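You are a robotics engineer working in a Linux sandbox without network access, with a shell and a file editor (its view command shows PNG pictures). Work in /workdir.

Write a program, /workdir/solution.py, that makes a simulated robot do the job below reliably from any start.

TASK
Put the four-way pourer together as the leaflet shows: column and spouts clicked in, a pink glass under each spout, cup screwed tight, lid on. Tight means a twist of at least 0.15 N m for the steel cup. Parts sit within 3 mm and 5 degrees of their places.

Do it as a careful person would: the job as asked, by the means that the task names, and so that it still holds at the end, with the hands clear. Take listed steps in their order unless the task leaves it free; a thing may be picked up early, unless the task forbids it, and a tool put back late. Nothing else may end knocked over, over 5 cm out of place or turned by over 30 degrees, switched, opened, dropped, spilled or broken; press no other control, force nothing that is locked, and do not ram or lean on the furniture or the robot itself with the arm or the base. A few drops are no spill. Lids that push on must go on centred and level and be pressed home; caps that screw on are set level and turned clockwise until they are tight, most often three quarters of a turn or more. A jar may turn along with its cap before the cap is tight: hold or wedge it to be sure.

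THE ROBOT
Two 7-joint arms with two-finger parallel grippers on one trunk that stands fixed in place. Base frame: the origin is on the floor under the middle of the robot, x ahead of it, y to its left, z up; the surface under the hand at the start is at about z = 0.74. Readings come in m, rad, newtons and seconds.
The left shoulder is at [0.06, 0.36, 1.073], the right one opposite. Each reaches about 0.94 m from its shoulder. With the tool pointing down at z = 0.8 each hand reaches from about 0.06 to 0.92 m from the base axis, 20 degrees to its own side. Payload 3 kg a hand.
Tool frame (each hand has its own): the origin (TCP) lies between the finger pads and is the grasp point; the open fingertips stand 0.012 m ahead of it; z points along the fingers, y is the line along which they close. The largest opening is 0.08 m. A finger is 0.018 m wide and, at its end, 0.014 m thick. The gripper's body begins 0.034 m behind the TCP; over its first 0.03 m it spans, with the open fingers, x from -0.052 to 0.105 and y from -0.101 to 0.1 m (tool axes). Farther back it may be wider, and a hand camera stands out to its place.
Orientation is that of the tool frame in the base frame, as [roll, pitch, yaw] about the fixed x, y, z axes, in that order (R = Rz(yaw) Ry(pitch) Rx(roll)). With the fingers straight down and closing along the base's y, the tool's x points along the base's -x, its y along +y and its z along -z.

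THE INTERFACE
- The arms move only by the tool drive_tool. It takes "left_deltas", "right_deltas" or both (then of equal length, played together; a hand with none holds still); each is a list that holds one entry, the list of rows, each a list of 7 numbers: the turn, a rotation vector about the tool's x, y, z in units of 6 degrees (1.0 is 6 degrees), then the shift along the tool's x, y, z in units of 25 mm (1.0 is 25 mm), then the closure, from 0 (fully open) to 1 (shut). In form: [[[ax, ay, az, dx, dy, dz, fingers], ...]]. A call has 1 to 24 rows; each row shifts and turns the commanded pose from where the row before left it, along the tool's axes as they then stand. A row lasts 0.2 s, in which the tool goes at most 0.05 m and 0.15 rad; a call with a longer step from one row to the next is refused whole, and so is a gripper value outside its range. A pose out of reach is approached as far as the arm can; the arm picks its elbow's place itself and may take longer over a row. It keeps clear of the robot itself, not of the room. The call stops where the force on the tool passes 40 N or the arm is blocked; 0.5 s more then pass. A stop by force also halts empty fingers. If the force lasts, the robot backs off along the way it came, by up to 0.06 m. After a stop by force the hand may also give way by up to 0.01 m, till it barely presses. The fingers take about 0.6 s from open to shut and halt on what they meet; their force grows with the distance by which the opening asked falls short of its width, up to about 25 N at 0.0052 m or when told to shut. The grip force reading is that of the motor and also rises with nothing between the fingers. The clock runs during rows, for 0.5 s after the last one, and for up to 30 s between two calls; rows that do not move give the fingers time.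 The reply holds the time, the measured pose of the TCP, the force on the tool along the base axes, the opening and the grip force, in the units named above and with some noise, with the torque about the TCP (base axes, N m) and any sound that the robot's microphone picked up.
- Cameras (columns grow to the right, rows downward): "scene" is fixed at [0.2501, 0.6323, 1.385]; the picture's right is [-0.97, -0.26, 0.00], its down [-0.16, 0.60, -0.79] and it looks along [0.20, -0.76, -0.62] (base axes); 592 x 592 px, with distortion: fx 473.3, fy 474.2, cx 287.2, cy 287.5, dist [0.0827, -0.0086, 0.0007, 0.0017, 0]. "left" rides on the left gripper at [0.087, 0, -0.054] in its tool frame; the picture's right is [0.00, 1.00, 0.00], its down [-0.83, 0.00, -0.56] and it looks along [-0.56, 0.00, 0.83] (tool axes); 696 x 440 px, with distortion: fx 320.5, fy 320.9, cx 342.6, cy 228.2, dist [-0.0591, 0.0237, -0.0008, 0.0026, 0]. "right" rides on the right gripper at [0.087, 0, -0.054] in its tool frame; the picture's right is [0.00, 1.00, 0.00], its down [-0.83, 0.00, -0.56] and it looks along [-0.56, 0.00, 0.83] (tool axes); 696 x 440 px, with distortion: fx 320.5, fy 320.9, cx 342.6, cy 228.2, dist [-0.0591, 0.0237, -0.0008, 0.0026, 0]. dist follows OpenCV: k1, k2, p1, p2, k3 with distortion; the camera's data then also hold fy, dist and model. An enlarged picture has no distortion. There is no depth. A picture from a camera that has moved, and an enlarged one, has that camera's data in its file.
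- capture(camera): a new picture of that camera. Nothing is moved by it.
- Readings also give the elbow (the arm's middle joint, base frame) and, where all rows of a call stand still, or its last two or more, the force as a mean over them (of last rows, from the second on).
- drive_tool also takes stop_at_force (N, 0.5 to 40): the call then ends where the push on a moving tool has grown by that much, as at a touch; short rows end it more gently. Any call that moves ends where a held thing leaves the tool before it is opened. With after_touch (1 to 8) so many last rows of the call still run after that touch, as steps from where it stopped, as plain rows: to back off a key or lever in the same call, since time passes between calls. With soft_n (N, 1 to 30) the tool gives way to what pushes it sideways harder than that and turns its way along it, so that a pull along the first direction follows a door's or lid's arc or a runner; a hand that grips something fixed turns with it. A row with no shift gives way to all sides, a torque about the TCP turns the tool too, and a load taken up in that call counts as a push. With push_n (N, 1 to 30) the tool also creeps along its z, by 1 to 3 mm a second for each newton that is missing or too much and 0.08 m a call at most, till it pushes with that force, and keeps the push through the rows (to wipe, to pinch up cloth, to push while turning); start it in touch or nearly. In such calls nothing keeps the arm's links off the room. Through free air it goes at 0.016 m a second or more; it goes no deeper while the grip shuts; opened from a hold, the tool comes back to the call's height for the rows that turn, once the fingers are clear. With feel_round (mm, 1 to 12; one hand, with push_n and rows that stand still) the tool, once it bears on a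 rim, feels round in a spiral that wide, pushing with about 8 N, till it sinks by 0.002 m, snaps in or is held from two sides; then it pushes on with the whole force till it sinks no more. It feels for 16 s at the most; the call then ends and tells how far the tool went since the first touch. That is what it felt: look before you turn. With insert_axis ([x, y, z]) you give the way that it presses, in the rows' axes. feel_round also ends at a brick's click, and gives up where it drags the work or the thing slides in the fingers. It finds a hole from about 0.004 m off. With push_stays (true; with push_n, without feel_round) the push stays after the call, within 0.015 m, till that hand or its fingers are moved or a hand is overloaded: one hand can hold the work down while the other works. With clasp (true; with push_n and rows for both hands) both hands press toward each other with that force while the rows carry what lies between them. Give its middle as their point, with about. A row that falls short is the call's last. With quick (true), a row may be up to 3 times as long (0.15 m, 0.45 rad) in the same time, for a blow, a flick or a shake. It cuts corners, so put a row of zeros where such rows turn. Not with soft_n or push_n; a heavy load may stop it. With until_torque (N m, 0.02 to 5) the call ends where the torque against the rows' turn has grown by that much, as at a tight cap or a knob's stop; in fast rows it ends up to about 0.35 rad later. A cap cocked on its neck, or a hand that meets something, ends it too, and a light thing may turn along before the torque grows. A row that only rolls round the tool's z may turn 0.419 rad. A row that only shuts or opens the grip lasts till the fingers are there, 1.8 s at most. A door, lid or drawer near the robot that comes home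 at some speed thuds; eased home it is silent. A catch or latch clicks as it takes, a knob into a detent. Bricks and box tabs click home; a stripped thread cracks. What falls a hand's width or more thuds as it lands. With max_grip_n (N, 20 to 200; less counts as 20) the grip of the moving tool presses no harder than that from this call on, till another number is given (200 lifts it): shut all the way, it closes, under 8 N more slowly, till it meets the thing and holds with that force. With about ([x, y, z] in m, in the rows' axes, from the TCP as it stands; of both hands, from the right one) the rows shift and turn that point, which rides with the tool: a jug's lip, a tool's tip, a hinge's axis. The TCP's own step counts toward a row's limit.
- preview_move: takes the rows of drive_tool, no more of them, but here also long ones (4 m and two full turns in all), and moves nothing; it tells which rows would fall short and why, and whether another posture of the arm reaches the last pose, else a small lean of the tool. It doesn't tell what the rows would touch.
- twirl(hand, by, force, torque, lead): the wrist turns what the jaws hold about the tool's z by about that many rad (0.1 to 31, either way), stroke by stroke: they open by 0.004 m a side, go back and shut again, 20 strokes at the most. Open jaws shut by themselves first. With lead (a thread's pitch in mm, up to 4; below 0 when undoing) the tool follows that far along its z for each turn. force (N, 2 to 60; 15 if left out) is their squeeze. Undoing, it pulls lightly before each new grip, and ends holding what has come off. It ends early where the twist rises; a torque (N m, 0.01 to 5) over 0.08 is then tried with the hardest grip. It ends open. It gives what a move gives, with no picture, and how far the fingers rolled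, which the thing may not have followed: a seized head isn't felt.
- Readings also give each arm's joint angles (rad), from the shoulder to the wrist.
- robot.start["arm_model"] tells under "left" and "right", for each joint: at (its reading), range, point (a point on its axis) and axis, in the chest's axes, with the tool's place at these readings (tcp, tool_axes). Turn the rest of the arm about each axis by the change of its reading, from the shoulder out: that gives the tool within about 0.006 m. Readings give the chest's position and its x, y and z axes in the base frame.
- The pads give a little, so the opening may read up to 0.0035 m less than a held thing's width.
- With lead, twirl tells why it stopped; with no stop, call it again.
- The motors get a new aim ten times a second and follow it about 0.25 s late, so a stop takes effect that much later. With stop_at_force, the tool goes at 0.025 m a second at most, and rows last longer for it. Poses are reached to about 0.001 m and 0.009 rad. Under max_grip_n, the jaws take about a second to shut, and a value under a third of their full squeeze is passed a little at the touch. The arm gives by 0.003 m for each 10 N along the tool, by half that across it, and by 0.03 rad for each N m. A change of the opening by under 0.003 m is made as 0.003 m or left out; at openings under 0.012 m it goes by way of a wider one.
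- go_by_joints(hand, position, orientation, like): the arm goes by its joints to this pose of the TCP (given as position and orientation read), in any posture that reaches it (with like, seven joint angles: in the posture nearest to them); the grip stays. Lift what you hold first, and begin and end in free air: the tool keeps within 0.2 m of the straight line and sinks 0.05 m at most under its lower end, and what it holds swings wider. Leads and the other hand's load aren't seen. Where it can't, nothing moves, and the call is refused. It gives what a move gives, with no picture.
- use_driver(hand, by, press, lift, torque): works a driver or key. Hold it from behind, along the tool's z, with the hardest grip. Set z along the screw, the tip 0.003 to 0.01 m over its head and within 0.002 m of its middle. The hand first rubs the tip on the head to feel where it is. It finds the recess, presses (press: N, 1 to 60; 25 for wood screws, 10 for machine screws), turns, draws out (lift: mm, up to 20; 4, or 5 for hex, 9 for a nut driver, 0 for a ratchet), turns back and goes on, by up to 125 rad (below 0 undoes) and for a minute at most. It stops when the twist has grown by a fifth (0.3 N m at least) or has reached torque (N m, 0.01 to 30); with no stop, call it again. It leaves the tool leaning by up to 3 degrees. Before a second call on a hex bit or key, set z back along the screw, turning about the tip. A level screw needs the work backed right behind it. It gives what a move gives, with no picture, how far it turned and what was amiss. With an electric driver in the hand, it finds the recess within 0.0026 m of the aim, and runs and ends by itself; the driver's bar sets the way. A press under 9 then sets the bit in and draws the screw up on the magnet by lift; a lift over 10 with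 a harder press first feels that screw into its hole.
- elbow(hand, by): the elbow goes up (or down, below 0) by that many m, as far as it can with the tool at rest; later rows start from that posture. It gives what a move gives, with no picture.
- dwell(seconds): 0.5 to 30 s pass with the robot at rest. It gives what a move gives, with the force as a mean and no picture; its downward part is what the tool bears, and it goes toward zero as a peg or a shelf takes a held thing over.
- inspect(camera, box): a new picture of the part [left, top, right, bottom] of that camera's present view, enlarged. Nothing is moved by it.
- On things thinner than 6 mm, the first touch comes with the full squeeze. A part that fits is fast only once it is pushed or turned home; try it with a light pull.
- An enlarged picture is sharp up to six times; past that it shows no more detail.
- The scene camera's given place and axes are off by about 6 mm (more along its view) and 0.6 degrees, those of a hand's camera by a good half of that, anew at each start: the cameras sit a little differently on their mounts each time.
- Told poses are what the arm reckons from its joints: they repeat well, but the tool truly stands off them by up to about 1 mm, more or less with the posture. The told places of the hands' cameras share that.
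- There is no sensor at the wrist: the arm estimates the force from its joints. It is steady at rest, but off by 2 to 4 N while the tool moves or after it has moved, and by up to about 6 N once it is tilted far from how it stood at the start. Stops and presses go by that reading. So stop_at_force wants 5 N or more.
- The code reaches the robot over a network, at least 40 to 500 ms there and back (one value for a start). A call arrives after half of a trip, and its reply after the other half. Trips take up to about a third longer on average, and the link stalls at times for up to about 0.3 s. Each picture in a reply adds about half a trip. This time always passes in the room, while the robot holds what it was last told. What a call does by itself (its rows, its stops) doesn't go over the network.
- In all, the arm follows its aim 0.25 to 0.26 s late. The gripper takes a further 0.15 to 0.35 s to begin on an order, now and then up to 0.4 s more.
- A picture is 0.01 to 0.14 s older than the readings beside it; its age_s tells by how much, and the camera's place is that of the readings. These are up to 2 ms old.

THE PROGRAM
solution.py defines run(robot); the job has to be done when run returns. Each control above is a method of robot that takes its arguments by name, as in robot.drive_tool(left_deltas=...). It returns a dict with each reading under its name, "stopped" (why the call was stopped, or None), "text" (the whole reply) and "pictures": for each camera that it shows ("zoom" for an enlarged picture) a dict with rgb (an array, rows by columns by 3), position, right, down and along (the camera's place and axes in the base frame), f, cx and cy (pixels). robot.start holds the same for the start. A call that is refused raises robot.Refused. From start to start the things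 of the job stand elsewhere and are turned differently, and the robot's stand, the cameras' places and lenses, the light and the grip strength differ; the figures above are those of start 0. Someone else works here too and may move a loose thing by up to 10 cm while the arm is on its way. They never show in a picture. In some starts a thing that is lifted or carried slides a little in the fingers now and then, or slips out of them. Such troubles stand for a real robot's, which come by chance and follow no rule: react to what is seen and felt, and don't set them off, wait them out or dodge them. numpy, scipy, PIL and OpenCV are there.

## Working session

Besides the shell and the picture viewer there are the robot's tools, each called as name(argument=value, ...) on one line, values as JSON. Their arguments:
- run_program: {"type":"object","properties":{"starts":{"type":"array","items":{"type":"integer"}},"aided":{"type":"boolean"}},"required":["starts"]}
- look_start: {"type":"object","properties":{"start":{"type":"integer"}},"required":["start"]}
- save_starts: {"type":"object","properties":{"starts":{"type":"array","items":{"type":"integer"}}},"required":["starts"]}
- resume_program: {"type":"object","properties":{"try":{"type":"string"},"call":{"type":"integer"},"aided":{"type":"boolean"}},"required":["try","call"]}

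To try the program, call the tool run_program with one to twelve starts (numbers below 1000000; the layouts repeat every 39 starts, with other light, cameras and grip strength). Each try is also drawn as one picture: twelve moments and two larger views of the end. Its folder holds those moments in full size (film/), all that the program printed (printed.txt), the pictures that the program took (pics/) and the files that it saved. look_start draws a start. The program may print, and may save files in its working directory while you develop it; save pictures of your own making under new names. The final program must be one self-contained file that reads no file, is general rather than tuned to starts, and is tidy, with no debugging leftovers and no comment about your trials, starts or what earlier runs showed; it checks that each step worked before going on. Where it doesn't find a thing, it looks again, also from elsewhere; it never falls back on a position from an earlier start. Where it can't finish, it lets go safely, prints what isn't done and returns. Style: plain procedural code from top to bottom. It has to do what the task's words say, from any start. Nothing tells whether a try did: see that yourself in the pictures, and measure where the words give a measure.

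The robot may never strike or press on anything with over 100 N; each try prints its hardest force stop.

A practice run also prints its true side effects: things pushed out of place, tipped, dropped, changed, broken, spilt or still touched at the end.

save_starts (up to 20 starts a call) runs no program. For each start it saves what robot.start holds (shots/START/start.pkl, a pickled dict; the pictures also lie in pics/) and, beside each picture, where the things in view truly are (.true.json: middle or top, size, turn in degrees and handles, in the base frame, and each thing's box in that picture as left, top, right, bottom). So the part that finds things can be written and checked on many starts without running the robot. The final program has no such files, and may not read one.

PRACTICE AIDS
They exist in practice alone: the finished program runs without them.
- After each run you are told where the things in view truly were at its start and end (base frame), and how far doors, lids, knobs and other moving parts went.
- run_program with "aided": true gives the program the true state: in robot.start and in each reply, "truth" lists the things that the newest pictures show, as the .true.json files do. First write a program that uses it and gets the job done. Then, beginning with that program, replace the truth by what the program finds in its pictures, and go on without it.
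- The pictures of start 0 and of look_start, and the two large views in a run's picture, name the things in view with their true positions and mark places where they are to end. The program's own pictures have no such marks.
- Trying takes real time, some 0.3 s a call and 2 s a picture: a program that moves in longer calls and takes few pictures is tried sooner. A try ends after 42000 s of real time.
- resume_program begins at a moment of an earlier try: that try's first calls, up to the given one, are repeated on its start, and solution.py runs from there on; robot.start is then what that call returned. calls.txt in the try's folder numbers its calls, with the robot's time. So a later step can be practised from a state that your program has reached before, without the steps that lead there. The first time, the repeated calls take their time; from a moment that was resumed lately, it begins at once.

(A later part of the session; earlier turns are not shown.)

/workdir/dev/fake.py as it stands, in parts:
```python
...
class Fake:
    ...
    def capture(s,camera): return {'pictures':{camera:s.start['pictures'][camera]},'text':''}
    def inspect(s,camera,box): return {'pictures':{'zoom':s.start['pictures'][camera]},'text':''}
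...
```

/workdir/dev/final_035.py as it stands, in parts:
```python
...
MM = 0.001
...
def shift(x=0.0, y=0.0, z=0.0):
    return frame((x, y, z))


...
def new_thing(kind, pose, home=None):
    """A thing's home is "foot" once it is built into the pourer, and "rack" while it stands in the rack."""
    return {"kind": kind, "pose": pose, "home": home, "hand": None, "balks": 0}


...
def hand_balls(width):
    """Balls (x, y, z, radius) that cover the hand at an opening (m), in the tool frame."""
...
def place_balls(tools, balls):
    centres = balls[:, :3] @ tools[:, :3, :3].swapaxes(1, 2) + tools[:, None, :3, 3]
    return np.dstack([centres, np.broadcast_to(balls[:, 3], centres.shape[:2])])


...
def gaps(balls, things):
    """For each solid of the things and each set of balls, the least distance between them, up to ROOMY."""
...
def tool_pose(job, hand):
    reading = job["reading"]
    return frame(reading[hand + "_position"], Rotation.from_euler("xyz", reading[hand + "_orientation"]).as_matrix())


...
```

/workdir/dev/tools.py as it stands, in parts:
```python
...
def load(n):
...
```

run_program(starts=[205,209,203], aided=true)

```text
start 205: the program ran to its end; ended at 1249 s after 532 calls; force stops 0; side effects: none; picture: runs/036_start205/film.png
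truly, at the start (base frame, m): pourer foot middle [0.469, -0.156, 0.761], turned 0.0 degrees; red cross piece middle [0.591, 0.075, 0.746], turned -75.0 degrees; pink shot glass middle [0.416, -0.346, 0.772], turned -148.0 degrees; pink shot glass middle [0.596, -0.406, 0.772], turned 19.0 degrees; pink shot glass middle [0.711, -0.33, 0.772], turned 131.0 degrees; pink shot glass middle [0.403, -0.425, 0.772], turned -69.0 degrees; red lid middle [0.503, -0.391, 0.754], turned 170.0 degrees; square column middle [0.443, 0.136, 0.801], turned -90.0 degrees; spout middle [0.323, 0.164, 0.749], turned 179.0 degrees; spout middle [0.377, -0.008, 0.749], turned -165.0 degrees; spout middle [0.323, -0.206, 0.749], turned -111.0 degrees; spout middle [0.429, -0.004, 0.749], turned 124.0 degrees; steel cup middle [0.64, -0.11, 0.768], turned -69.0 degrees; pourer leaflet middle [0.837, 0.023, 0.873], turned -84.0 degrees
truly, at the end (base frame, m): pourer foot middle [0.47, -0.155, 0.761], turned 0.0 degrees; red cross piece middle [0.591, 0.075, 0.746], turned -75.0 degrees; pink shot glass middle [0.416, -0.346, 0.772], turned -148.0 degrees; pink shot glass middle [0.596, -0.406, 0.772], turned 19.0 degrees; pink shot glass middle [0.711, -0.33, 0.772], turned 131.0 degrees; pink shot glass middle [0.403, -0.425, 0.772], turned -69.0 degrees; red lid middle [0.503, -0.391, 0.754], turned 170.0 degrees; square column middle [0.47, -0.155, 0.818], turned -180.0 degrees; spout middle [0.323, 0.164, 0.749], turned 179.0 degrees; spout middle [0.59, 0.052, 0.761], turned 8.0 degrees; spout middle [0.378, 0.068, 0.765], turned -36.0 degrees; spout middle [0.378, 0.16, 0.765], turned 10.0 degrees; steel cup middle [0.683, -0.044, 0.775], turned -158.0 degrees
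Trouble: the spout slipped out of the fingers
Trouble: not found: spout
Trouble: not found: spout
Trouble: not found: spout
Trouble: not found: spout
Trouble: the spout wasn't between the fingers
Trouble: not found: spout
Trouble: the spout isn't where it was
Trouble: the spout isn't where it was
Trouble: not found: spout
Trouble: not found: spout
Not done, still to be fitted: glass, cross, cup, spout, lid

start 209: the program ran to its end; ended at 1032 s after 554 calls; force stops 0; side effects: none; picture: runs/036_start209/film.png
truly, at the start (base frame, m): pourer foot middle [0.393, -0.115, 0.761], turned -129.0 degrees; red cross piece middle [0.582, 0.137, 0.746], turned -94.0 degrees; pink shot glass middle [0.423, -0.513, 0.772], turned 178.0 degrees; pink shot glass middle [0.614, -0.507, 0.772], turned 174.0 degrees; pink shot glass middle [0.628, -0.367, 0.772], turned 34.0 degrees; pink shot glass middle [0.632, -0.158, 0.772], turned -93.0 degrees; red lid middle [0.402, -0.296, 0.754], turned 73.0 degrees; square column middle [0.393, 0.136, 0.801], turned -90.0 degrees; spout middle [0.295, 0.27, 0.749], turned 66.0 degrees; spout middle [0.494, 0.252, 0.749], turned 143.0 degrees; spout middle [0.39, 0.233, 0.749], turned 95.0 degrees; spout middle [0.621, -0.04, 0.749], turned 169.0 degrees; steel cup middle [0.318, -0.421, 0.767], turned -168.0 degrees; pourer leaflet middle [0.785, -0.04, 0.873], turned -88.0 degrees; shot glass middle [0.753, -0.304, 0.772], turned 90.0 degrees; shot glass middle [0.815, -0.304, 0.772], turned -122.0 degrees
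truly, at the end (base frame, m): pourer foot middle [0.393, -0.115, 0.761], turned -129.0 degrees; red cross piece middle [0.392, -0.115, 0.856], turned -39.0 degrees; pink shot glass middle [0.441, -0.152, 0.786], turned 71.0 degrees; pink shot glass middle [0.356, -0.162, 0.786], turned 112.0 degrees; pink shot glass middle [0.345, -0.078, 0.786], turned -141.0 degrees; pink shot glass middle [0.43, -0.069, 0.786], turned -88.0 degrees; red lid middle [0.393, -0.115, 0.938], turned -56.0 degrees; square column middle [0.393, -0.115, 0.818], turned -129.0 degrees; spout middle [0.43, -0.069, 0.861], turned -138.0 degrees; spout middle [0.439, -0.153, 0.861], turned -166.0 degrees; spout middle [0.345, -0.078, 0.861], turned 20.0 degrees; spout middle [0.355, -0.162, 0.861], turned -25.0 degrees; steel cup middle [0.393, -0.115, 0.897], turned 41.0 degrees
Trouble: the cup isn't where it was
Trouble: not found: cup
The pourer is done.

start 203: the program ran to its end; ended at 1130 s after 523 calls; force stops 0; side effects: none; picture: runs/036_start203/film.png
truly, at the start (base frame, m): pourer foot middle [0.531, -0.08, 0.761], turned -86.0 degrees; red cross piece middle [0.523, 0.212, 0.746], turned -8.0 degrees; pink shot glass middle [0.335, -0.14, 0.772], turned -78.0 degrees; pink shot glass middle [0.366, -0.413, 0.772], turned -12.0 degrees; pink shot glass middle [0.284, -0.431, 0.772], turned 143.0 degrees; pink shot glass middle [0.298, -0.216, 0.772], turned -156.0 degrees; red lid middle [0.516, -0.43, 0.754], turned 65.0 degrees; square column middle [0.393, 0.186, 0.801], turned -90.0 degrees; spout middle [0.272, 0.288, 0.749], turned -175.0 degrees; spout middle [0.39, -0.034, 0.749], turned 145.0 degrees; spout middle [0.323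, 0.293, 0.749], turned -160.0 degrees; spout middle [0.303, -0.059, 0.749], turned -116.0 degrees; steel cup middle [0.512, -0.276, 0.768], turned -161.0 degrees; pourer leaflet middle [0.792, 0.117, 0.873], turned -89.0 degrees
truly, at the end (base frame, m): pourer foot middle [0.531, -0.08, 0.761], turned -86.0 degrees; red cross piece middle [0.531, -0.079, 0.856], turned -86.0 degrees; pink shot glass middle [0.536, -0.141, 0.786], turned -108.0 degrees; pink shot glass middle [0.592, -0.075, 0.786], turned -31.0 degrees; pink shot glass middle [0.527, -0.022, 0.786], turned -168.0 degrees; pink shot glass middle [0.47, -0.084, 0.786], turned 7.0 degrees; red lid middle [0.531, -0.08, 0.938], turned -65.0 degrees; square column middle [0.531, -0.08, 0.818], turned -176.0 degrees; spout middle [0.535, -0.139, 0.861], turned -96.0 degrees; spout middle [0.471, -0.083, 0.861], turned 80.0 degrees; spout middle [0.591, -0.075, 0.861], turned 176.0 degrees; spout middle [0.527, -0.019, 0.861], turned -95.0 degrees; steel cup middle [0.531, -0.08, 0.897], turned 132.0 degrees
Trouble: the glass slipped out of the fingers
The pourer is done.
```

```bash
cd /workdir/dev; sed -n '272,335p' ../runs/035_start205/calls.txt | awk '{printf "%s:%s %s | ",$1,$2,substr($4,1,5)} END{print ""}'; cd ../runs/035_start205/pics; python - <<'E'
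import glob,json,numpy as np
for f in sorted(glob.glob('*.json')):
    n=int(f.split('_')[0])
    if 260<=n<=335:
        j=json.load(open(f)); print(f,np.round(j['position'],3),np.round(j['along'],2))
E
```

```text
272:533.2 drive | 273:535.2 drive | 274:537.2 drive | 275:538.7 drive | 276:540.0 drive | 277:543.2 drive | 278:544.6 drive | 279:547.1 go_by | 280:550.1 go_by | 281:550.5 captu | 282:553.5 go_by | 283:553.8 captu | 284:557.7 go_by | 285:561.1 go_by | 286:561.5 captu | 287:564.5 go_by | 288:565.0 captu | 289:567.2 go_by | 290:567.5 captu | 291:570.1 go_by | 292:570.5 captu | 293:577.3 go_by | 294:577.7 inspe | 295:583.0 drive | 296:586.6 go_by | 297:586.9 inspe | 298:589.3 drive | 299:590.8 go_by | 300:592.1 drive | 301:594.4 drive | 302:597.3 drive | 303:600.8 drive | 304:604.2 go_by | 305:607.7 go_by | 306:608.1 inspe | 307:609.8 drive | 308:611.2 go_by | 309:612.5 drive | 310:614.6 drive | 311:620.2 drive | 312:624.0 drive | 313:625.7 drive | 314:627.0 drive | 315:634.1 go_by | 316:636.6 go_by | 317:638.1 drive | 318:638.5 inspe | 319:644.4 drive | 320:647.3 go_by | 321:647.7 inspe | 322:650.2 drive | 323:651.8 go_by | 324:653.9 drive | 325:655.9 drive | 326:657.7 drive | 327:659.0 drive | 328:662.6 drive | 329:664.3 drive | 330:667.6 drive | 331:669.5 drive | 332:672.7 go_by | 333:675.3 go_by | 334:675.7 captu | 335:678.4 go_by | 
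260_zoom.json [0.642 0.197 0.87 ] [-0.54  0.15 -0.83]
267_zoom.json [0.56  0.323 0.766] [ 0.01 -1.    0.09]
277_left.json [0.377 0.153 0.915] [-0.   -0.07 -1.  ]
278_zoom.json [0.377 0.153 0.915] [-0.   -0.07 -1.  ]
283_zoom.json [0.378 0.151 0.934] [-0.   -0.06 -1.  ]
288_zoom.json [0.64  0.324 0.767] [-0.01 -1.    0.09]
300_left.json [0.362 0.166 0.915] [ 0.03  0.07 -1.  ]
301_zoom.json [0.362 0.166 0.915] [ 0.03  0.07 -1.  ]
306_zoom.json [0.362 0.166 0.933] [ 0.02  0.07 -1.  ]
313_zoom.json [ 0.384 -0.379  0.941] [ 0.05  0.05 -1.  ]
326_left.json [0.427 0.093 1.109] [-0.01  0.   -1.  ]
328_left.json [0.689 0.1   1.109] [-0. -0. -1.]
331_right.json [ 0.687 -0.19   1.111] [ 0.    0.01 -1.  ]
333_right.json [ 0.427 -0.192  1.111] [ 0.   -0.01 -1.  ]
335_right.json [ 0.428 -0.463  1.11 ] [ 0. -0. -1.]
```

View /workdir/runs/035_start205/film/09_615s.png

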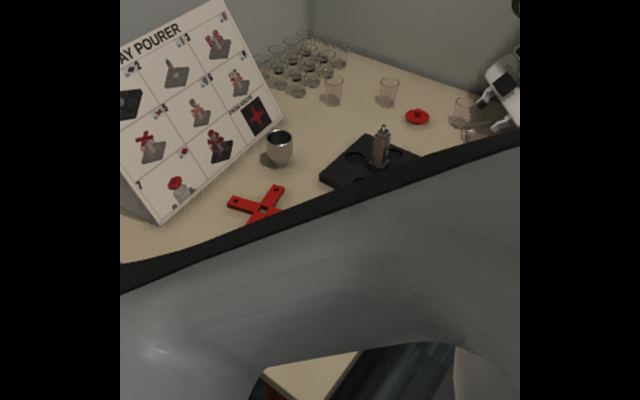

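```bash
cd /workdir/dev && cat > probe_resume.py <<'E'
import pickle
def run(robot):
    s=dict(robot.start)
    print({k:v for k,v in s.items() if k.startswith('right') or k in('stopped','time')})
    pickle.dump(s,open('start.pkl','wb'))
    r=robot.capture(camera='scene'); pickle.dump(r,open('scene.pkl','wb'))
    robot.inspect(camera='scene',box=[392,0,592,200])
    robot.capture(camera='right')
    robot.capture(camera='left')
    print([(t['name'],t['centre'],t.get('tilt')) for t in r.get('truth',[]) if 'glass' in t['name'] and 'pink' in t['name']])
E
cp probe_resume.py ../solution.py
```

```text
(no output)
```

resume_program(try="035_start205", call=299, aided=true)

```text
start 205: the program ran to its end; ended at 595 s after 4 calls; force stops 1, the hardest at 49 N; side effects: pourer glass3 is still touched; picture: runs/037_start205/film.png
truly, at the start (base frame, m): pourer foot middle [0.469, -0.156, 0.761], turned 0.0 degrees; red cross piece middle [0.591, 0.075, 0.746], turned -75.0 degrees; pink shot glass middle [0.416, -0.346, 0.772], turned -148.0 degrees; pink shot glass middle [0.596, -0.406, 0.772], turned 19.0 degrees; pink shot glass middle [0.711, -0.33, 0.772], turned 131.0 degrees; pink shot glass middle [0.403, -0.425, 0.772], turned -69.0 degrees; red lid middle [0.503, -0.391, 0.754], turned 170.0 degrees; square column middle [0.443, 0.136, 0.801], turned -90.0 degrees; spout middle [0.323, 0.164, 0.749], turned 179.0 degrees; spout middle [0.377, -0.008, 0.749], turned -165.0 degrees; spout middle [0.323, -0.206, 0.749], turned -111.0 degrees; spout middle [0.429, -0.004, 0.749], turned 124.0 degrees; steel cup middle [0.64, -0.11, 0.768], turned -69.0 degrees; pourer leaflet middle [0.837, 0.023, 0.873], turned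 -84.0 degrees
truly, at the end (base frame, m): pourer foot middle [0.47, -0.155, 0.761], turned 0.0 degrees; red cross piece middle [0.591, 0.075, 0.746], turned -75.0 degrees; pink shot glass middle [0.345, -0.371, 0.761], turned -89.0 degrees; pink shot glass middle [0.596, -0.406, 0.772], turned 19.0 degrees; pink shot glass middle [0.711, -0.33, 0.772], turned 131.0 degrees; pink shot glass middle [0.404, -0.424, 0.772], turned -68.0 degrees; red lid middle [0.503, -0.391, 0.754], turned 170.0 degrees; square column middle [0.47, -0.155, 0.818], turned -180.0 degrees; steel cup middle [0.662, -0.063, 0.775], turned -113.0 degrees
{'stopped': 'stopped (right hand): the force on the tool passed its limit at 49 N (the readings are from after the stop); the commanded pose is now the measured one', 'time': 592.3, 'right_position': [0.3472, -0.411, 0.807], 'right_orientation': [3.086, -0.728, 0.787], 'right_wrist_force': [-0.6, 4.2, 7.4], 'right_moment': [-0.62, -0.11, -0.24], 'right_width': 0.057, 'right_gripper_force': 0.0, 'right_joint angles': [-0.129, 0.038, -0.239, 2.953, 1.902, 0.675, 0.157], 'right_elbow': [0.1491, -0.3909, 1.3859]}
[('pink shot glass', [0.345, -0.371, 0.761], 86), ('pink shot glass', [0.596, -0.406, 0.772], 0), ('pink shot glass', [0.711, -0.33, 0.772], 0), ('pink shot glass', [0.404, -0.424, 0.772], 1)]
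```

```bash
cd /workdir/dev && cp final_035.py ../solution.py; ls ../runs/037_start205 ../runs/037_start205/pics; cd ../runs/035_start205/pics; python - <<'E'
import glob,json,numpy as np
from PIL import Image
fs=[]
for f in sorted(glob.glob('*.json')):
    n=int(f.split('_')[0])
    if 335<=n<=385:
        j=json.load(open(f)); print(f,np.round(j['position'],3),np.round(j['along'],2)); fs.append(f[:-4]+'png')
W=Image.new('RGB',(696*2,440*3))
for i,f in enumerate([fs[0]]+fs[2:7]): W.paste(Image.open(f).resize((696,440)),(696*(i%2),440*(i//2)))
W.save('/tmp/m205.png')
E
```

```text
../runs/037_start205:
calls.txt
film
film.png
pics
printed.txt
scene.pkl
solution.py
start.pkl

../runs/037_start205/pics:
346_scene.json
346_scene.png
347_zoom.json
347_zoom.png
348_right.json
348_right.png
349_left.json
349_left.png
335_right.json [ 0.428 -0.463  1.11 ] [ 0. -0. -1.]
337_right.json [ 0.718 -0.46   1.11 ] [ 0.  0. -1.]
339_zoom.json [ 0.36  -0.397  1.061] [ 0. -0. -1.]
343_zoom.json [ 0.369 -0.388  0.92 ] [ 0.08  0.08 -0.99]
352_zoom.json [ 0.272 -0.478  0.806] [ 0.7   0.66 -0.26]
365_zoom.json [ 0.5   -0.462  0.854] [-0.83  0.35 -0.43]
369_zoom.json [ 0.283 -0.472  0.857] [ 0.51  0.5  -0.7 ]
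382_left.json [0.392 0.101 1.108] [-0.01  0.   -1.  ]
384_left.json [0.654 0.108 1.109] [-0.01 -0.   -1.  ]
```

View /tmp/m205.png

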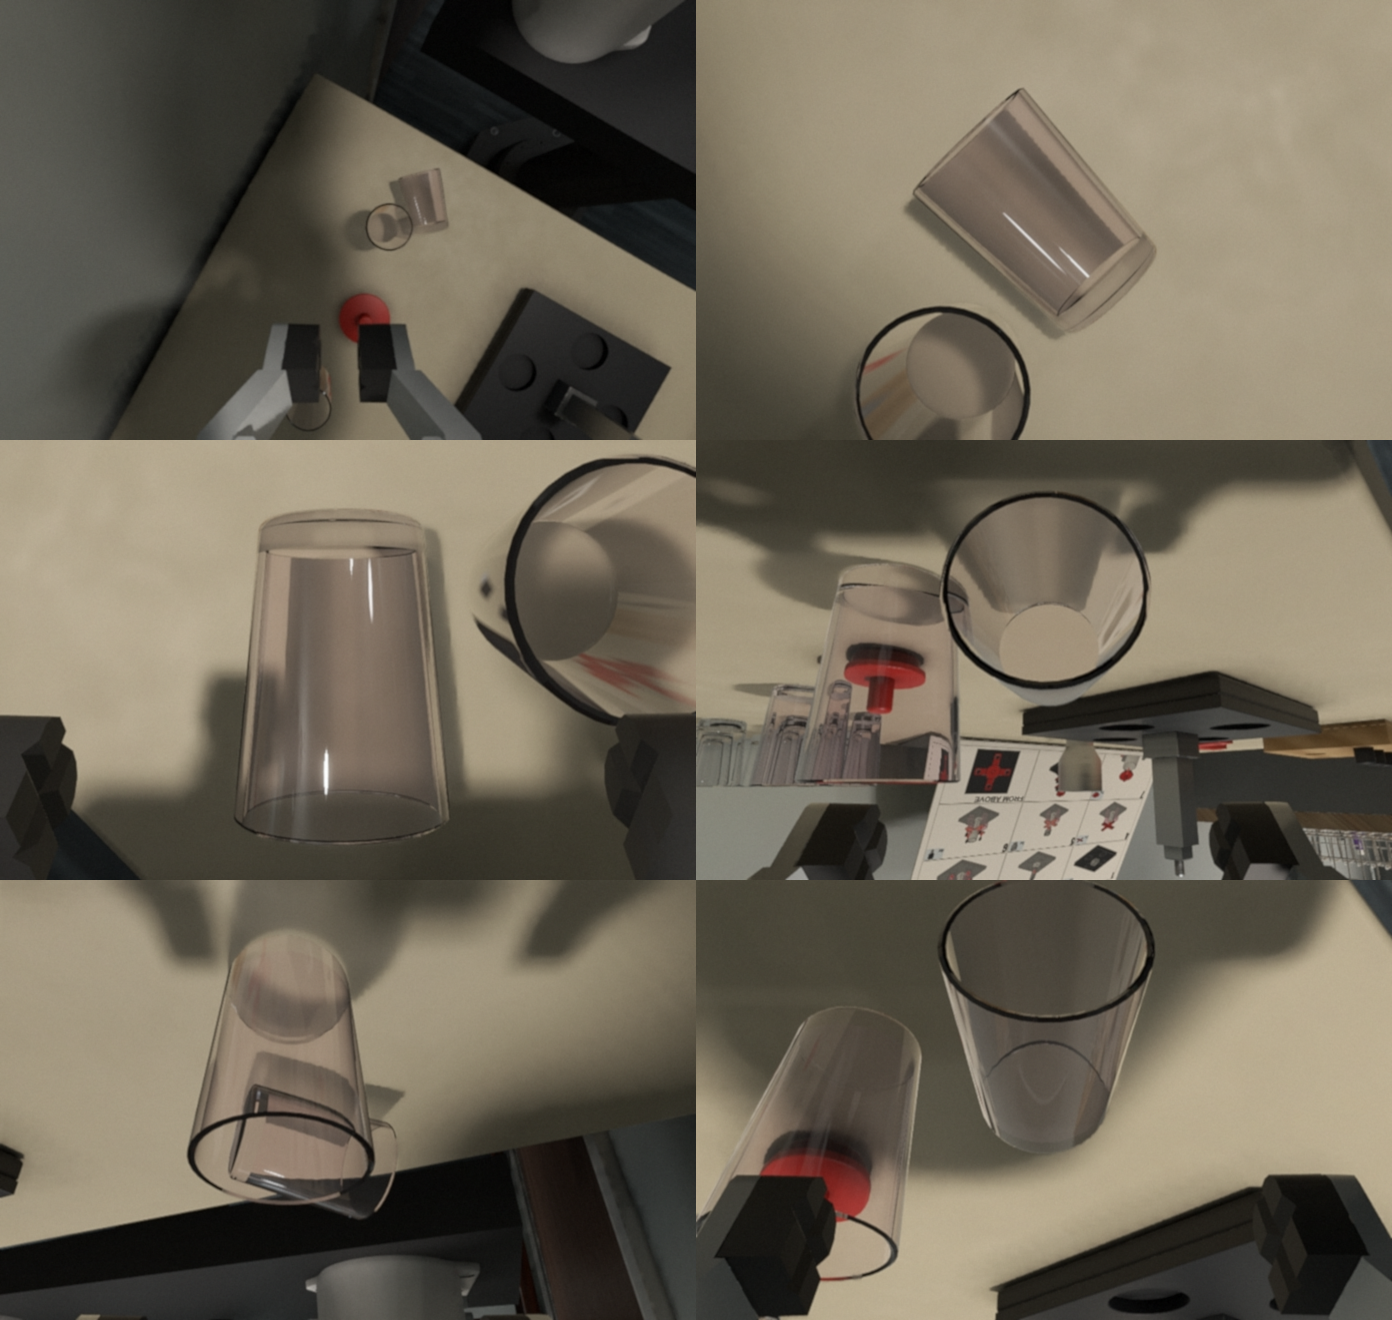

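```bash
cd /workdir/dev && export OMP_NUM_THREADS=1 && cat > t40.py <<'E'
exec(open('final_035.py').read())
import pickle,json
np.set_printoptions(precision=3,suppress=True)
s=pickle.load(open('../runs/037_start205/start.pkl','rb'))
T=tool_pose({'reading':s},'right'); print(T)
def tool_of(f):
    j=json.load(open('../runs/035_start205/pics/'+f)); return j
print(tool_of('343_zoom.json'))
g=new_thing('glass',shift(0.403,-0.425,0.74))
for dz in range(-48,24,6):
    P=shift(z=dz*MM)@T
    print(dz,round(P[2,3],3),np.round(1000*gaps(place_balls(P[None],hand_balls(0.0565)),[g]).min(),1))
E
python t40.py; python - <<'E'
from PIL import Image
d='/workdir/runs/037_start205/pics/'
W=Image.new('RGB',(592+696,592)); W.paste(Image.open(d+'347_zoom.png'),(0,0)); W.paste(Image.open(d+'348_right.png'),(592,0)); W.save('/tmp/m37.png')
E
```

```text
[[ 0.527  0.681  0.508  0.347]
 [ 0.529 -0.731  0.431 -0.411]
 [ 0.665  0.041 -0.745  0.807]
 [ 0.     0.     0.     1.   ]]
{'position': [0.3693, -0.3881, 0.9203], 'right': [0.6885, -0.7253, -0.0025], 'down': [-0.7204, -0.6835, -0.1177], 'along': [0.0837, 0.0828, -0.993], 'f': 701.1, 'cx': 348.9, 'cy': 64.8, 'age_s': 0.033}
-48 0.759 0.4
-42 0.765 0.0
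-36 0.771 -0.4
-30 0.777 -0.8
-24 0.783 -1.2
-18 0.789 -1.6
-12 0.795 -2.0
-6 0.801 -2.4
0 0.807 -1.6
6 0.813 4.1
12 0.819 7.0
18 0.825 11.7
```

View /tmp/m37.png

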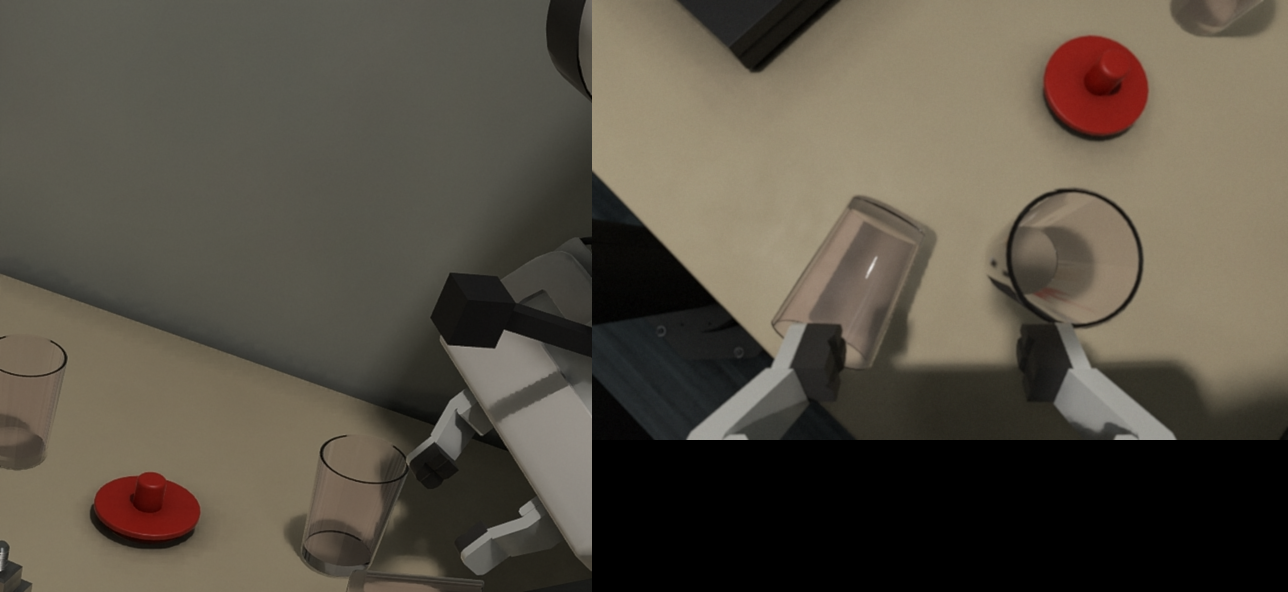

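```bash
cd /workdir/dev && cp probe_resume.py ../solution.py; ./L 036_start209 'cup|TROUBLE' 200 | head -40; ./L 036_start205 'examine spout|propped|TROUBLE|PICK|search spout 91' 170 | sed -n '12,70p'
```

```text
== 036_start209
[52 90] search cup 73 [89]
[54 96] examine cup [0.33 -0.43 0.77] [0. -0. 3.04 -0.72 -2.98 0.] [0.39 0.17 0.17 0.17 0.16] ERR [0.2 0.3 0.8] tilt 73/70 
[54 96] search cup 0 [42, 30, 21, 22, 22]
[63 113] search cup 90 [55]
[66 121] examine cup [0.33 -0.43 0.77] [0. 0. 113.08 -82.75 8.34 0.] [0.25 0.24 0.22 0.21 0.19] ERR [0.8 0.8 1.2] tilt 90/70 
[66 121] search cup 180 [45, 52, 37, 29, 28]
[68 125] examine cup [0.65 -0.16 0.76] [0. 0. 0.95 2.95 -4.39 0.] [0.41] ERR [339.7 259.8 8.2] tilt 180/70 
[127 225] PICK cup left 9.476 lean 135 tilt 45 0.036 [0.66 -0.16 0.76] to table
[133 238] examine cup [0.66 -0.16 0.76] [0. 0. 0.01 0.03 5.49 0.] [0.21] ERR [339.7 265.3 8.2] tilt 180/70 
[133 238] TROUBLE the cup isn't where it was
[153 272] search cup 73 [96]
[156 280] examine cup [0.33 -0.43 0.77] [0. 0. -0.42 1.03 0.24 0.] [0.38 0.25 0.18 0.17 0.16] ERR [0.8 0.4 0.8] tilt 73/70 
[156 280] search cup 0 [48, 37, 30, 31, 22]
[156 280] search cup 90 [54]
[158 285] examine cup [0.33 -0.43 0.77] [0. 0. 103.97 -71.29 -2.56 0.] [0.3 0.22 0.21 0.2 0.19] ERR [5.5 -3.7 1.2] tilt 90/70 
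[158 285] search cup 180 [46, 31, 28, 27, 27]
[158 285] search cup 73 [45, 48, 44, 44, 40]
[158 285] search cup 0 [47, 39, 41, 36, 36]
[158 285] search cup 90 [45, 41]
[158 285] search cup 180 [43, 48, 39, 37, 38, 36]
[158 285] search cup 73 [35, 33, 33, 26, 27]
[158 285] search cup 0 [26, 21, 21, 22]
[158 285] search cup 90 [42, 37, 29, 28, 36]
[158 285] search cup 180 [26, 26, 21, 24, 23, 21]
[158 285] TROUBLE not found: cup
[172 313] search cup 73 [95]
[174 319] examine cup [0.33 -0.43 0.77] [-0. -0. 1.39 -0.15 -1.76 0.] [0.42 0.42 0.4 0.17 0.15] ERR [0.7 0.8 0.8] tilt 73/70 
[174 319] PICK cup right 5.762 lean 45 tilt 28 0.056 [0.33 -0.43 0.77] to table
[178 325] examine cup [0.33 -0.43 0.77] [0. 0. 0.3 -1.26 -0.62 0.] [0.53 0.18 0.15 0.14 0.14] ERR [-0.5 0.3 0.8] tilt 73/70 
[183 334] PUT cup table tilt 45 [0.49 0.02 0.74]
[193 348] examine cup [0.49 0.02 0.79] [0. 0. 0.21 0.36 0.31 0.] [0.53] ERR [1.3 0.3 0.2] tilt 0/0 
[414 704] PICK cup left 3.677 lean 0 tilt 0 0.056 [0.49 0.02 0.79] to cross
[418 710] examine cup [0.49 0.02 0.79] [0. 0. -1.88 -1.14 -0.62 0.] [0.51] ERR [0.1 -0.3 0.2] tilt 0/0 
[423 718] PUT cup cross tilt 0 [0.39 -0.12 0.86]
[428 723] refit cup 0.619 [0.1 0.04 0. -0.21 0.78 0.46] 0.731
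[525 978] PICK lid right 6.151 lean 0 tilt 0 0.015 [0.4 -0.3 0.74] to cup
[535 995] PUT lid cup tilt 0 [0.39 -0.12 0.92]
[540 1002] seen cup [0. 0. 0. 0.15 0.16 0.55] 0.662 ERR [0.8 0.1 0.3] tilt 0/0
[107 217] PICK spout right 12.85 lean 60 tilt 31 0.018 [0.33 -0.21 0.75] to rack
[113 232] examine spout [0.33 -0.21 0.75] [0. -0. 0.1 2.75 -1.68 0.] [0.55 0.55 0.55 0.41 0.4] ERR [2.7 -1. 0.9] tilt 91/91 
[133 268] examine spout [0.38 0.07 0.77] [0. 0. 0.33 0.42 0.88 0.] [0.82] ERR [-0.9 0.8 0.2] tilt 0/0 
[133 268] PICK cup right 4.789 lean 20 tilt 53 0.056 [0.63 -0.09 0.77] to table
[152 301] PICK spout left 19.776 lean 90 tilt 1 0.018 [0.38 -0.02 0.75] to table
[158 319] examine spout [0.38 -0.02 0.75] [-0. 0. 0.49 -0.62 1.08 0.] [0.58 0.58 0.51 0.51 0.41] ERR [-0.7 1.5 0.9] tilt 91/91 
[165 334] TROUBLE the spout slipped out of the fingers
[185 370] examine spout [0.32 0.17 0.75] [0. 0. 0.1 -0.18 -0.38 0.] [0.71 0.71 0.7 0.41 0.41] ERR [-0.5 -0.1 0.9] tilt 91/91 
[185 370] search spout 91 [49, 40, 38, 50, 40, 33, 44, 35, 38, 36, 29]
[187 379] examine spout [0.71 -0.06 0.75] [0. -0. -0.04 -6.82 5.81 0.] [0.03] ERR [111.7 -109.3 -2.3] tilt 180/92 
[187 379] search spout 91 [57, 60, 53, 53, 50, 43, 48, 44, 51, 49, 49, 46, 42, 46, 51]
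[192 390] propped spout [0.49 -0.16 0.77] [0.52 0.36 0.35 0.35 0.34] ERR [-111.5 -205.9 9.7] tilt 83/92
[196 403] propped spout [0.48 -0.23 0.77] [0.33 0.3 0.28 0.24 0.22] ERR [-101.1 -280.6 -9.2] tilt 79/92
[200 414] propped spout [0.52 -0.23 0.77] [0.51 0.24 0.2 0.2 0.19] ERR [-64.8 -278.5 -9.6] tilt 91/92
[202 422] examine spout [0.5 -0.16 0.77] [-0. 0. -0.04 0.04 1.67 0.] [0.13] ERR [-94.9 -210.3 18.2] tilt 180/92 
[204 425] examine spout [0.56 -0.07 0.77] [-0. 0. -0.06 5.4 -0.35 0.] [0.17] ERR [-21.8 -127.2 18.2] tilt 180/92 
[204 425] search spout 91 [34, 34, 32, 33, 35, 34, 33, 29, 22, 23, 22]
[204 425] TROUBLE not found: spout
[220 461] search spout 91 [55, 48, 47, 47, 58, 61, 71, 69, 35, 34, 41, 41, 34]
[222 467] examine spout [0.9 -0.19 0.75] [-0. -0. -2.48 -3.18 9.35 0.] [0.15 0.15 0.14 0.12 0.11] ERR [303.3 -220. -11.1] tilt 91/92 
[222 467] examine spout [0.91 -0.19 0.75] [0. 0. 0. 0. 0. 0.] [0. 0. 0. 0. 0.] ERR [324.2 -229. -11.1] tilt 91/92 
[222 467] examine spout [0.93 -0.19 0.75] [0. 0. 0. 0. 0. 0.] [0. 0. 0. 0. 0.] ERR [341.7 -228.5 -11.1] tilt 91/92 
[222 467] search spout 91 [67, 66, 58, 59, 53, 53, 55, 54, 52, 51, 51, 50, 48, 47, 48, 48]
[226 476] propped spout [0.46 -0.23 0.77] [0.34 0.22 0.21 0.21 0.21] ERR [74.1 -294.9 -9.2] tilt 96/0
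[230 486] propped spout [0.49 -0.23 0.77] [0.42 0.4 0.31 0.22 0.22] ERR [-99.2 -279.3 -6.7] tilt 92/92
[234 497] propped spout [0.44 -0.23 0.77] [0.33 0.32 0.32 0.31 0.31] ERR [66.1 -305.3 -12.3] tilt 76/0
[234 497] search spout 91 [51, 31, 35, 37, 28, 26, 37, 30, 26, 31, 22, 24, 23]
[239 516] propped spout [0.44 0.14 0.78] [0.44 0.37 0.37 0.36 0.35] ERR [66.1 -13.3 -2.] tilt 75/0
[241 524] examine spout [0.44 0.13 0.78] [0. -0. -0.2 0.22 2.51 0.] [0.26] ERR [66.3 -23.7 21.1] tilt 180/0 
[241 524] TROUBLE not found: spout
[255 551] search spout 91 [46, 38, 40, 33, 33, 46, 39, 42, 44, 32]
[255 551] search spout 91 [60, 57, 51, 58, 56, 60, 55, 53, 52, 53, 50, 52, 43, 51, 41, 44, 51, 49, 48]
[259 561] propped spout [0.39 -0.23 0.77] [0.38 0.31 0.3 0.29 0.29] ERR [10.8 -295.8 -11.] tilt 97/0
[263 572] propped spout [0.39 -0.17 0.77] [0.32 0.32 0.28 0.28 0.27] ERR [19.4 -243. 11.5] tilt 88/0
[267 583] propped spout [0.39 -0.15 0.77] [0.24 0.21 0.21 0.21 0.2] ERR [18. -207.5 -4.6] tilt 88/0
[269 593] examine spout [0.49 -0.16 0.77] [-0. -0. 0.01 4.97 -3.63 0.] [0.19] ERR [-94.3 -212.6 18.2] tilt 180/92 
[269 593] search spout 91 [58, 49, 48, 42, 35, 37, 31, 31, 33, 32, 31, 23]
[274 604] propped spout [0.46 0.14 0.78] [0.34 0.32 0.31 0.3 0.3] ERR [75.3 -21.3 20.7] tilt 92/0
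[274 604] TROUBLE not found: spout
[291 641] examine spout [0.32 0.17 0.75] [0. -0. 0.17 -0.51 -0.35 0.] [0.71 0.71 0.71 0.42 0.42] ERR [-1. -0.5 0.9] tilt 91/91 
[291 641] search spout 91 [55, 53, 48, 37, 48, 37, 32, 42, 41, 39]
[295 651] propped spout [0.72 -0.04 0.75] [0.22 0.21 0.2 0.2 0.2] ERR [152.1 -99.3 -8.6] tilt 76/92
[298 667] examine spout [0.87 -0.3 0.75] [-0. -0. -4.79 7.42 -1.52 0.] [0.15 0.14 0.14 0.14 0.13] ERR [280.3 -360.2 -11.1] tilt 91/92 
[298 667] search spout 91 [69, 52, 56, 54, 48, 49, 49, 48, 47, 49, 45, 42, 41, 45, 45]
[302 677] propped spout [0.56 -0.23 0.77] [0.24 0.23 0.23 0.22 0.21] ERR [-46.6 -282.6 29.] tilt 91/92
[306 688] propped spout [0.49 -0.08 0.77] [0.41 0.37 0.37 0.3 0.23] ERR [-96.9 -132.4 -7.4] tilt 89/92
[310 699] propped spout [0.4 -0.15 0.77] [0.19 0.19 0.19 0.18 0.17] ERR [-5.3 -224.2 10.5] tilt 90/0
[312 707] examine spout [0.49 -0.16 0.77] [-0. 0. 0.16 2. -3.04 0.] [0.25] ERR [-94.7 -215.6 18.2] tilt 180/92 
[312 707] search spout 91 [60, 39, 35, 33, 45, 29, 39, 35, 25, 30, 28, 25, 22]
[317 718] propped spout [0.44 0.14 0.78] [0.38 0.34 0.34 0.33 0.32] ERR [75. -23.9 13.4] tilt 92/0
[319 726] examine spout [0.44 0.14 0.78] [-0. -0. -0.24 0.95 -1.42 0.] [0.29] ERR [66.4 -23.4 21.1] tilt 180/0 
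[319 726] TROUBLE not found: spout
[333 751] search spout 91 [44, 43, 40, 49, 32, 36, 35, 40, 35, 34, 30, 30]
[333 751] search spout 91 [62, 63, 57, 60, 59, 52, 52, 51, 54, 55, 50, 48, 49, 39, 42, 42, 45]
[337 763] propped spout [0.49 -0.16 0.77] [0.44 0.42 0.36 0.32 0.3] ERR [-105.3 -215.7 12.2] tilt 90/92
[337 763] PICK spout right 15.551 lean 30 tilt 60 0.018 [0.49 -0.16 0.77] to rack
[340 771] examine spout [0.49 -0.16 0.77] [0. -0. -0.05 0.11 2.22 0.] [0.46 0.32 0.3 0.3 0.26] ERR [-105.2 -213.5 12.2] tilt 90/92 
[344 779] TROUBLE the spout wasn't between the fingers
[362 811] search spout 91 [51, 43, 39, 40, 35, 27, 46, 72, 38, 31, 33, 37]
```

resume_program(try="035_start205", call=308, aided=true)

```text
start 205: the program ran to its end; ended at 618 s after 4 calls; force stops 1, the hardest at 49 N; side effects: pourer glass0 is still touched; pressed on wallx- with the arm or base; picture: runs/038_start205/film.png
truly, at the start (base frame, m): pourer foot middle [0.469, -0.156, 0.761], turned 0.0 degrees; red cross piece middle [0.591, 0.075, 0.746], turned -75.0 degrees; pink shot glass middle [0.416, -0.346, 0.772], turned -148.0 degrees; pink shot glass middle [0.596, -0.406, 0.772], turned 19.0 degrees; pink shot glass middle [0.711, -0.33, 0.772], turned 131.0 degrees; pink shot glass middle [0.403, -0.425, 0.772], turned -69.0 degrees; red lid middle [0.503, -0.391, 0.754], turned 170.0 degrees; square column middle [0.443, 0.136, 0.801], turned -90.0 degrees; spout middle [0.323, 0.164, 0.749], turned 179.0 degrees; spout middle [0.377, -0.008, 0.749], turned -165.0 degrees; spout middle [0.323, -0.206, 0.749], turned -111.0 degrees; spout middle [0.429, -0.004, 0.749], turned 124.0 degrees; steel cup middle [0.64, -0.11, 0.768], turned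 -69.0 degrees; pourer leaflet middle [0.837, 0.023, 0.873], turned -84.0 degrees
truly, at the end (base frame, m): pourer foot middle [0.47, -0.155, 0.761], turned 0.0 degrees; red cross piece middle [0.591, 0.075, 0.746], turned -75.0 degrees; pink shot glass middle [0.346, -0.37, 0.76], turned -86.0 degrees; pink shot glass middle [0.596, -0.406, 0.772], turned 19.0 degrees; pink shot glass middle [0.711, -0.33, 0.772], turned 131.0 degrees; pink shot glass middle [0.47, -0.452, 0.761], turned 89.0 degrees; red lid middle [0.524, -0.383, 0.754], turned 168.0 degrees; square column middle [0.47, -0.155, 0.818], turned -180.0 degrees; spout middle [0.378, 0.113, 0.765], turned -99.0 degrees; spout middle [0.378, 0.204, 0.765], turned 123.0 degrees; spout middle [0.379, 0.067, 0.765], turned -36.0 degrees; spout middle [0.379, 0.159, 0.765], turned 9.0 degrees; steel cup middle [0.662, -0.063, 0.775], turned -113.0 degrees
{'stopped': None, 'time': 616.0, 'right_position': [0.3476, -0.4088, 0.7964], 'right_orientation': [3.112, 0.719, -2.384], 'right_wrist_force': [-3.7, 3.2, 25.7], 'right_moment': [0.04, 0.76, -0.13], 'right_width': 0.0573, 'right_gripper_force': 1.1, 'right_joint angles': [-0.182, 0.099, -0.19, 2.918, 1.824, 0.698, -2.915], 'right_elbow': [0.1671, -0.3949, 1.3789]}
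[('pink shot glass', [0.345, -0.371, 0.76], 87), ('pink shot glass', [0.596, -0.406, 0.772], 0), ('pink shot glass', [0.711, -0.33, 0.772], 0), ('pink shot glass', [0.469, -0.435, 0.761], 86)]
```

resume_program(try="035_start205", call=304, aided=true)

```text
start 205: the program ran to its end; ended at 611 s after 4 calls; force stops 1, the hardest at 49 N; side effects: pressed on wallx- with the arm or base; picture: runs/039_start205/film.png
truly, at the start (base frame, m): pourer foot middle [0.469, -0.156, 0.761], turned 0.0 degrees; red cross piece middle [0.591, 0.075, 0.746], turned -75.0 degrees; pink shot glass middle [0.416, -0.346, 0.772], turned -148.0 degrees; pink shot glass middle [0.596, -0.406, 0.772], turned 19.0 degrees; pink shot glass middle [0.711, -0.33, 0.772], turned 131.0 degrees; pink shot glass middle [0.403, -0.425, 0.772], turned -69.0 degrees; red lid middle [0.503, -0.391, 0.754], turned 170.0 degrees; square column middle [0.443, 0.136, 0.801], turned -90.0 degrees; spout middle [0.323, 0.164, 0.749], turned 179.0 degrees; spout middle [0.377, -0.008, 0.749], turned -165.0 degrees; spout middle [0.323, -0.206, 0.749], turned -111.0 degrees; spout middle [0.429, -0.004, 0.749], turned 124.0 degrees; steel cup middle [0.64, -0.11, 0.768], turned -69.0 degrees; pourer leaflet middle [0.837, 0.023, 0.873], turned -84.0 degrees
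truly, at the end (base frame, m): pourer foot middle [0.47, -0.155, 0.761], turned 0.0 degrees; red cross piece middle [0.591, 0.075, 0.746], turned -75.0 degrees; pink shot glass middle [0.345, -0.371, 0.761], turned -89.0 degrees; pink shot glass middle [0.596, -0.406, 0.772], turned 19.0 degrees; pink shot glass middle [0.711, -0.33, 0.772], turned 131.0 degrees; pink shot glass middle [0.408, -0.421, 0.772], turned -63.0 degrees; red lid middle [0.503, -0.391, 0.754], turned 170.0 degrees; square column middle [0.47, -0.155, 0.818], turned -180.0 degrees; spout middle [0.378, 0.113, 0.765], turned -99.0 degrees; spout middle [0.378, 0.204, 0.765], turned 123.0 degrees; spout middle [0.379, 0.067, 0.765], turned -36.0 degrees; spout middle [0.379, 0.159, 0.765], turned 9.0 degrees; steel cup middle [0.662, -0.063, 0.775], turned -113.0 degrees
{'stopped': None, 'time': 609.1, 'right_position': [0.4501, -0.2394, 1.1005], 'right_orientation': [-3.138, 0.001, -1.721], 'right_wrist_force': [-0.3, -0.1, -0.8], 'right_moment': [0.03, 0.09, -0.12], 'right_width': 0.08, 'right_gripper_force': 0.0, 'right_joint angles': [0.152, -0.456, 0.133, 2.454, 0.065, 1.138, -1.176], 'right_elbow': [-0.0069, -0.3589, 1.3929]}
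[('pink shot glass', [0.345, -0.371, 0.761], 86), ('pink shot glass', [0.596, -0.406, 0.772], 0), ('pink shot glass', [0.711, -0.33, 0.772], 0), ('pink shot glass', [0.408, -0.421, 0.772], 0)]
```

resume_program(try="035_start205", call=303, aided=true)

```text
start 205: the program ran to its end; ended at 607 s after 4 calls; force stops 1, the hardest at 49 N; side effects: pressed on wallx- with the arm or base; picture: runs/040_start205/film.png
truly, at the start (base frame, m): pourer foot middle [0.469, -0.156, 0.761], turned 0.0 degrees; red cross piece middle [0.591, 0.075, 0.746], turned -75.0 degrees; pink shot glass middle [0.416, -0.346, 0.772], turned -148.0 degrees; pink shot glass middle [0.596, -0.406, 0.772], turned 19.0 degrees; pink shot glass middle [0.711, -0.33, 0.772], turned 131.0 degrees; pink shot glass middle [0.403, -0.425, 0.772], turned -69.0 degrees; red lid middle [0.503, -0.391, 0.754], turned 170.0 degrees; square column middle [0.443, 0.136, 0.801], turned -90.0 degrees; spout middle [0.323, 0.164, 0.749], turned 179.0 degrees; spout middle [0.377, -0.008, 0.749], turned -165.0 degrees; spout middle [0.323, -0.206, 0.749], turned -111.0 degrees; spout middle [0.429, -0.004, 0.749], turned 124.0 degrees; steel cup middle [0.64, -0.11, 0.768], turned -69.0 degrees; pourer leaflet middle [0.837, 0.023, 0.873], turned -84.0 degrees
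truly, at the end (base frame, m): pourer foot middle [0.47, -0.155, 0.761], turned 0.0 degrees; red cross piece middle [0.591, 0.075, 0.746], turned -75.0 degrees; pink shot glass middle [0.345, -0.371, 0.761], turned -89.0 degrees; pink shot glass middle [0.596, -0.406, 0.772], turned 19.0 degrees; pink shot glass middle [0.711, -0.33, 0.772], turned 131.0 degrees; pink shot glass middle [0.404, -0.423, 0.772], turned -64.0 degrees; red lid middle [0.503, -0.391, 0.754], turned 170.0 degrees; square column middle [0.47, -0.155, 0.818], turned -180.0 degrees; steel cup middle [0.662, -0.063, 0.775], turned -113.0 degrees
{'stopped': None, 'time': 604.6, 'right_position': [0.3431, -0.417, 0.8093], 'right_orientation': [3.054, -0.687, 0.829], 'right_wrist_force': [-3.0, 1.8, 1.2], 'right_mean force': [-3.04, 1.74, 1.2], 'right_moment': [-0.33, -0.16, -0.41], 'right_width': 0.08, 'right_gripper_force': 0.0, 'right_joint angles': [-1.857, 0.229, 1.438, 2.934, 1.876, 0.417, 0.047], 'right_elbow': [0.1149, -0.462, 1.3779], "right joints allow a turn about the tool's z of": [3.491, -3.665]}
[('pink shot glass', [0.345, -0.371, 0.761], 86), ('pink shot glass', [0.596, -0.406, 0.772], 0), ('pink shot glass', [0.711, -0.33, 0.772], 0), ('pink shot glass', [0.404, -0.423, 0.772], 0)]
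```

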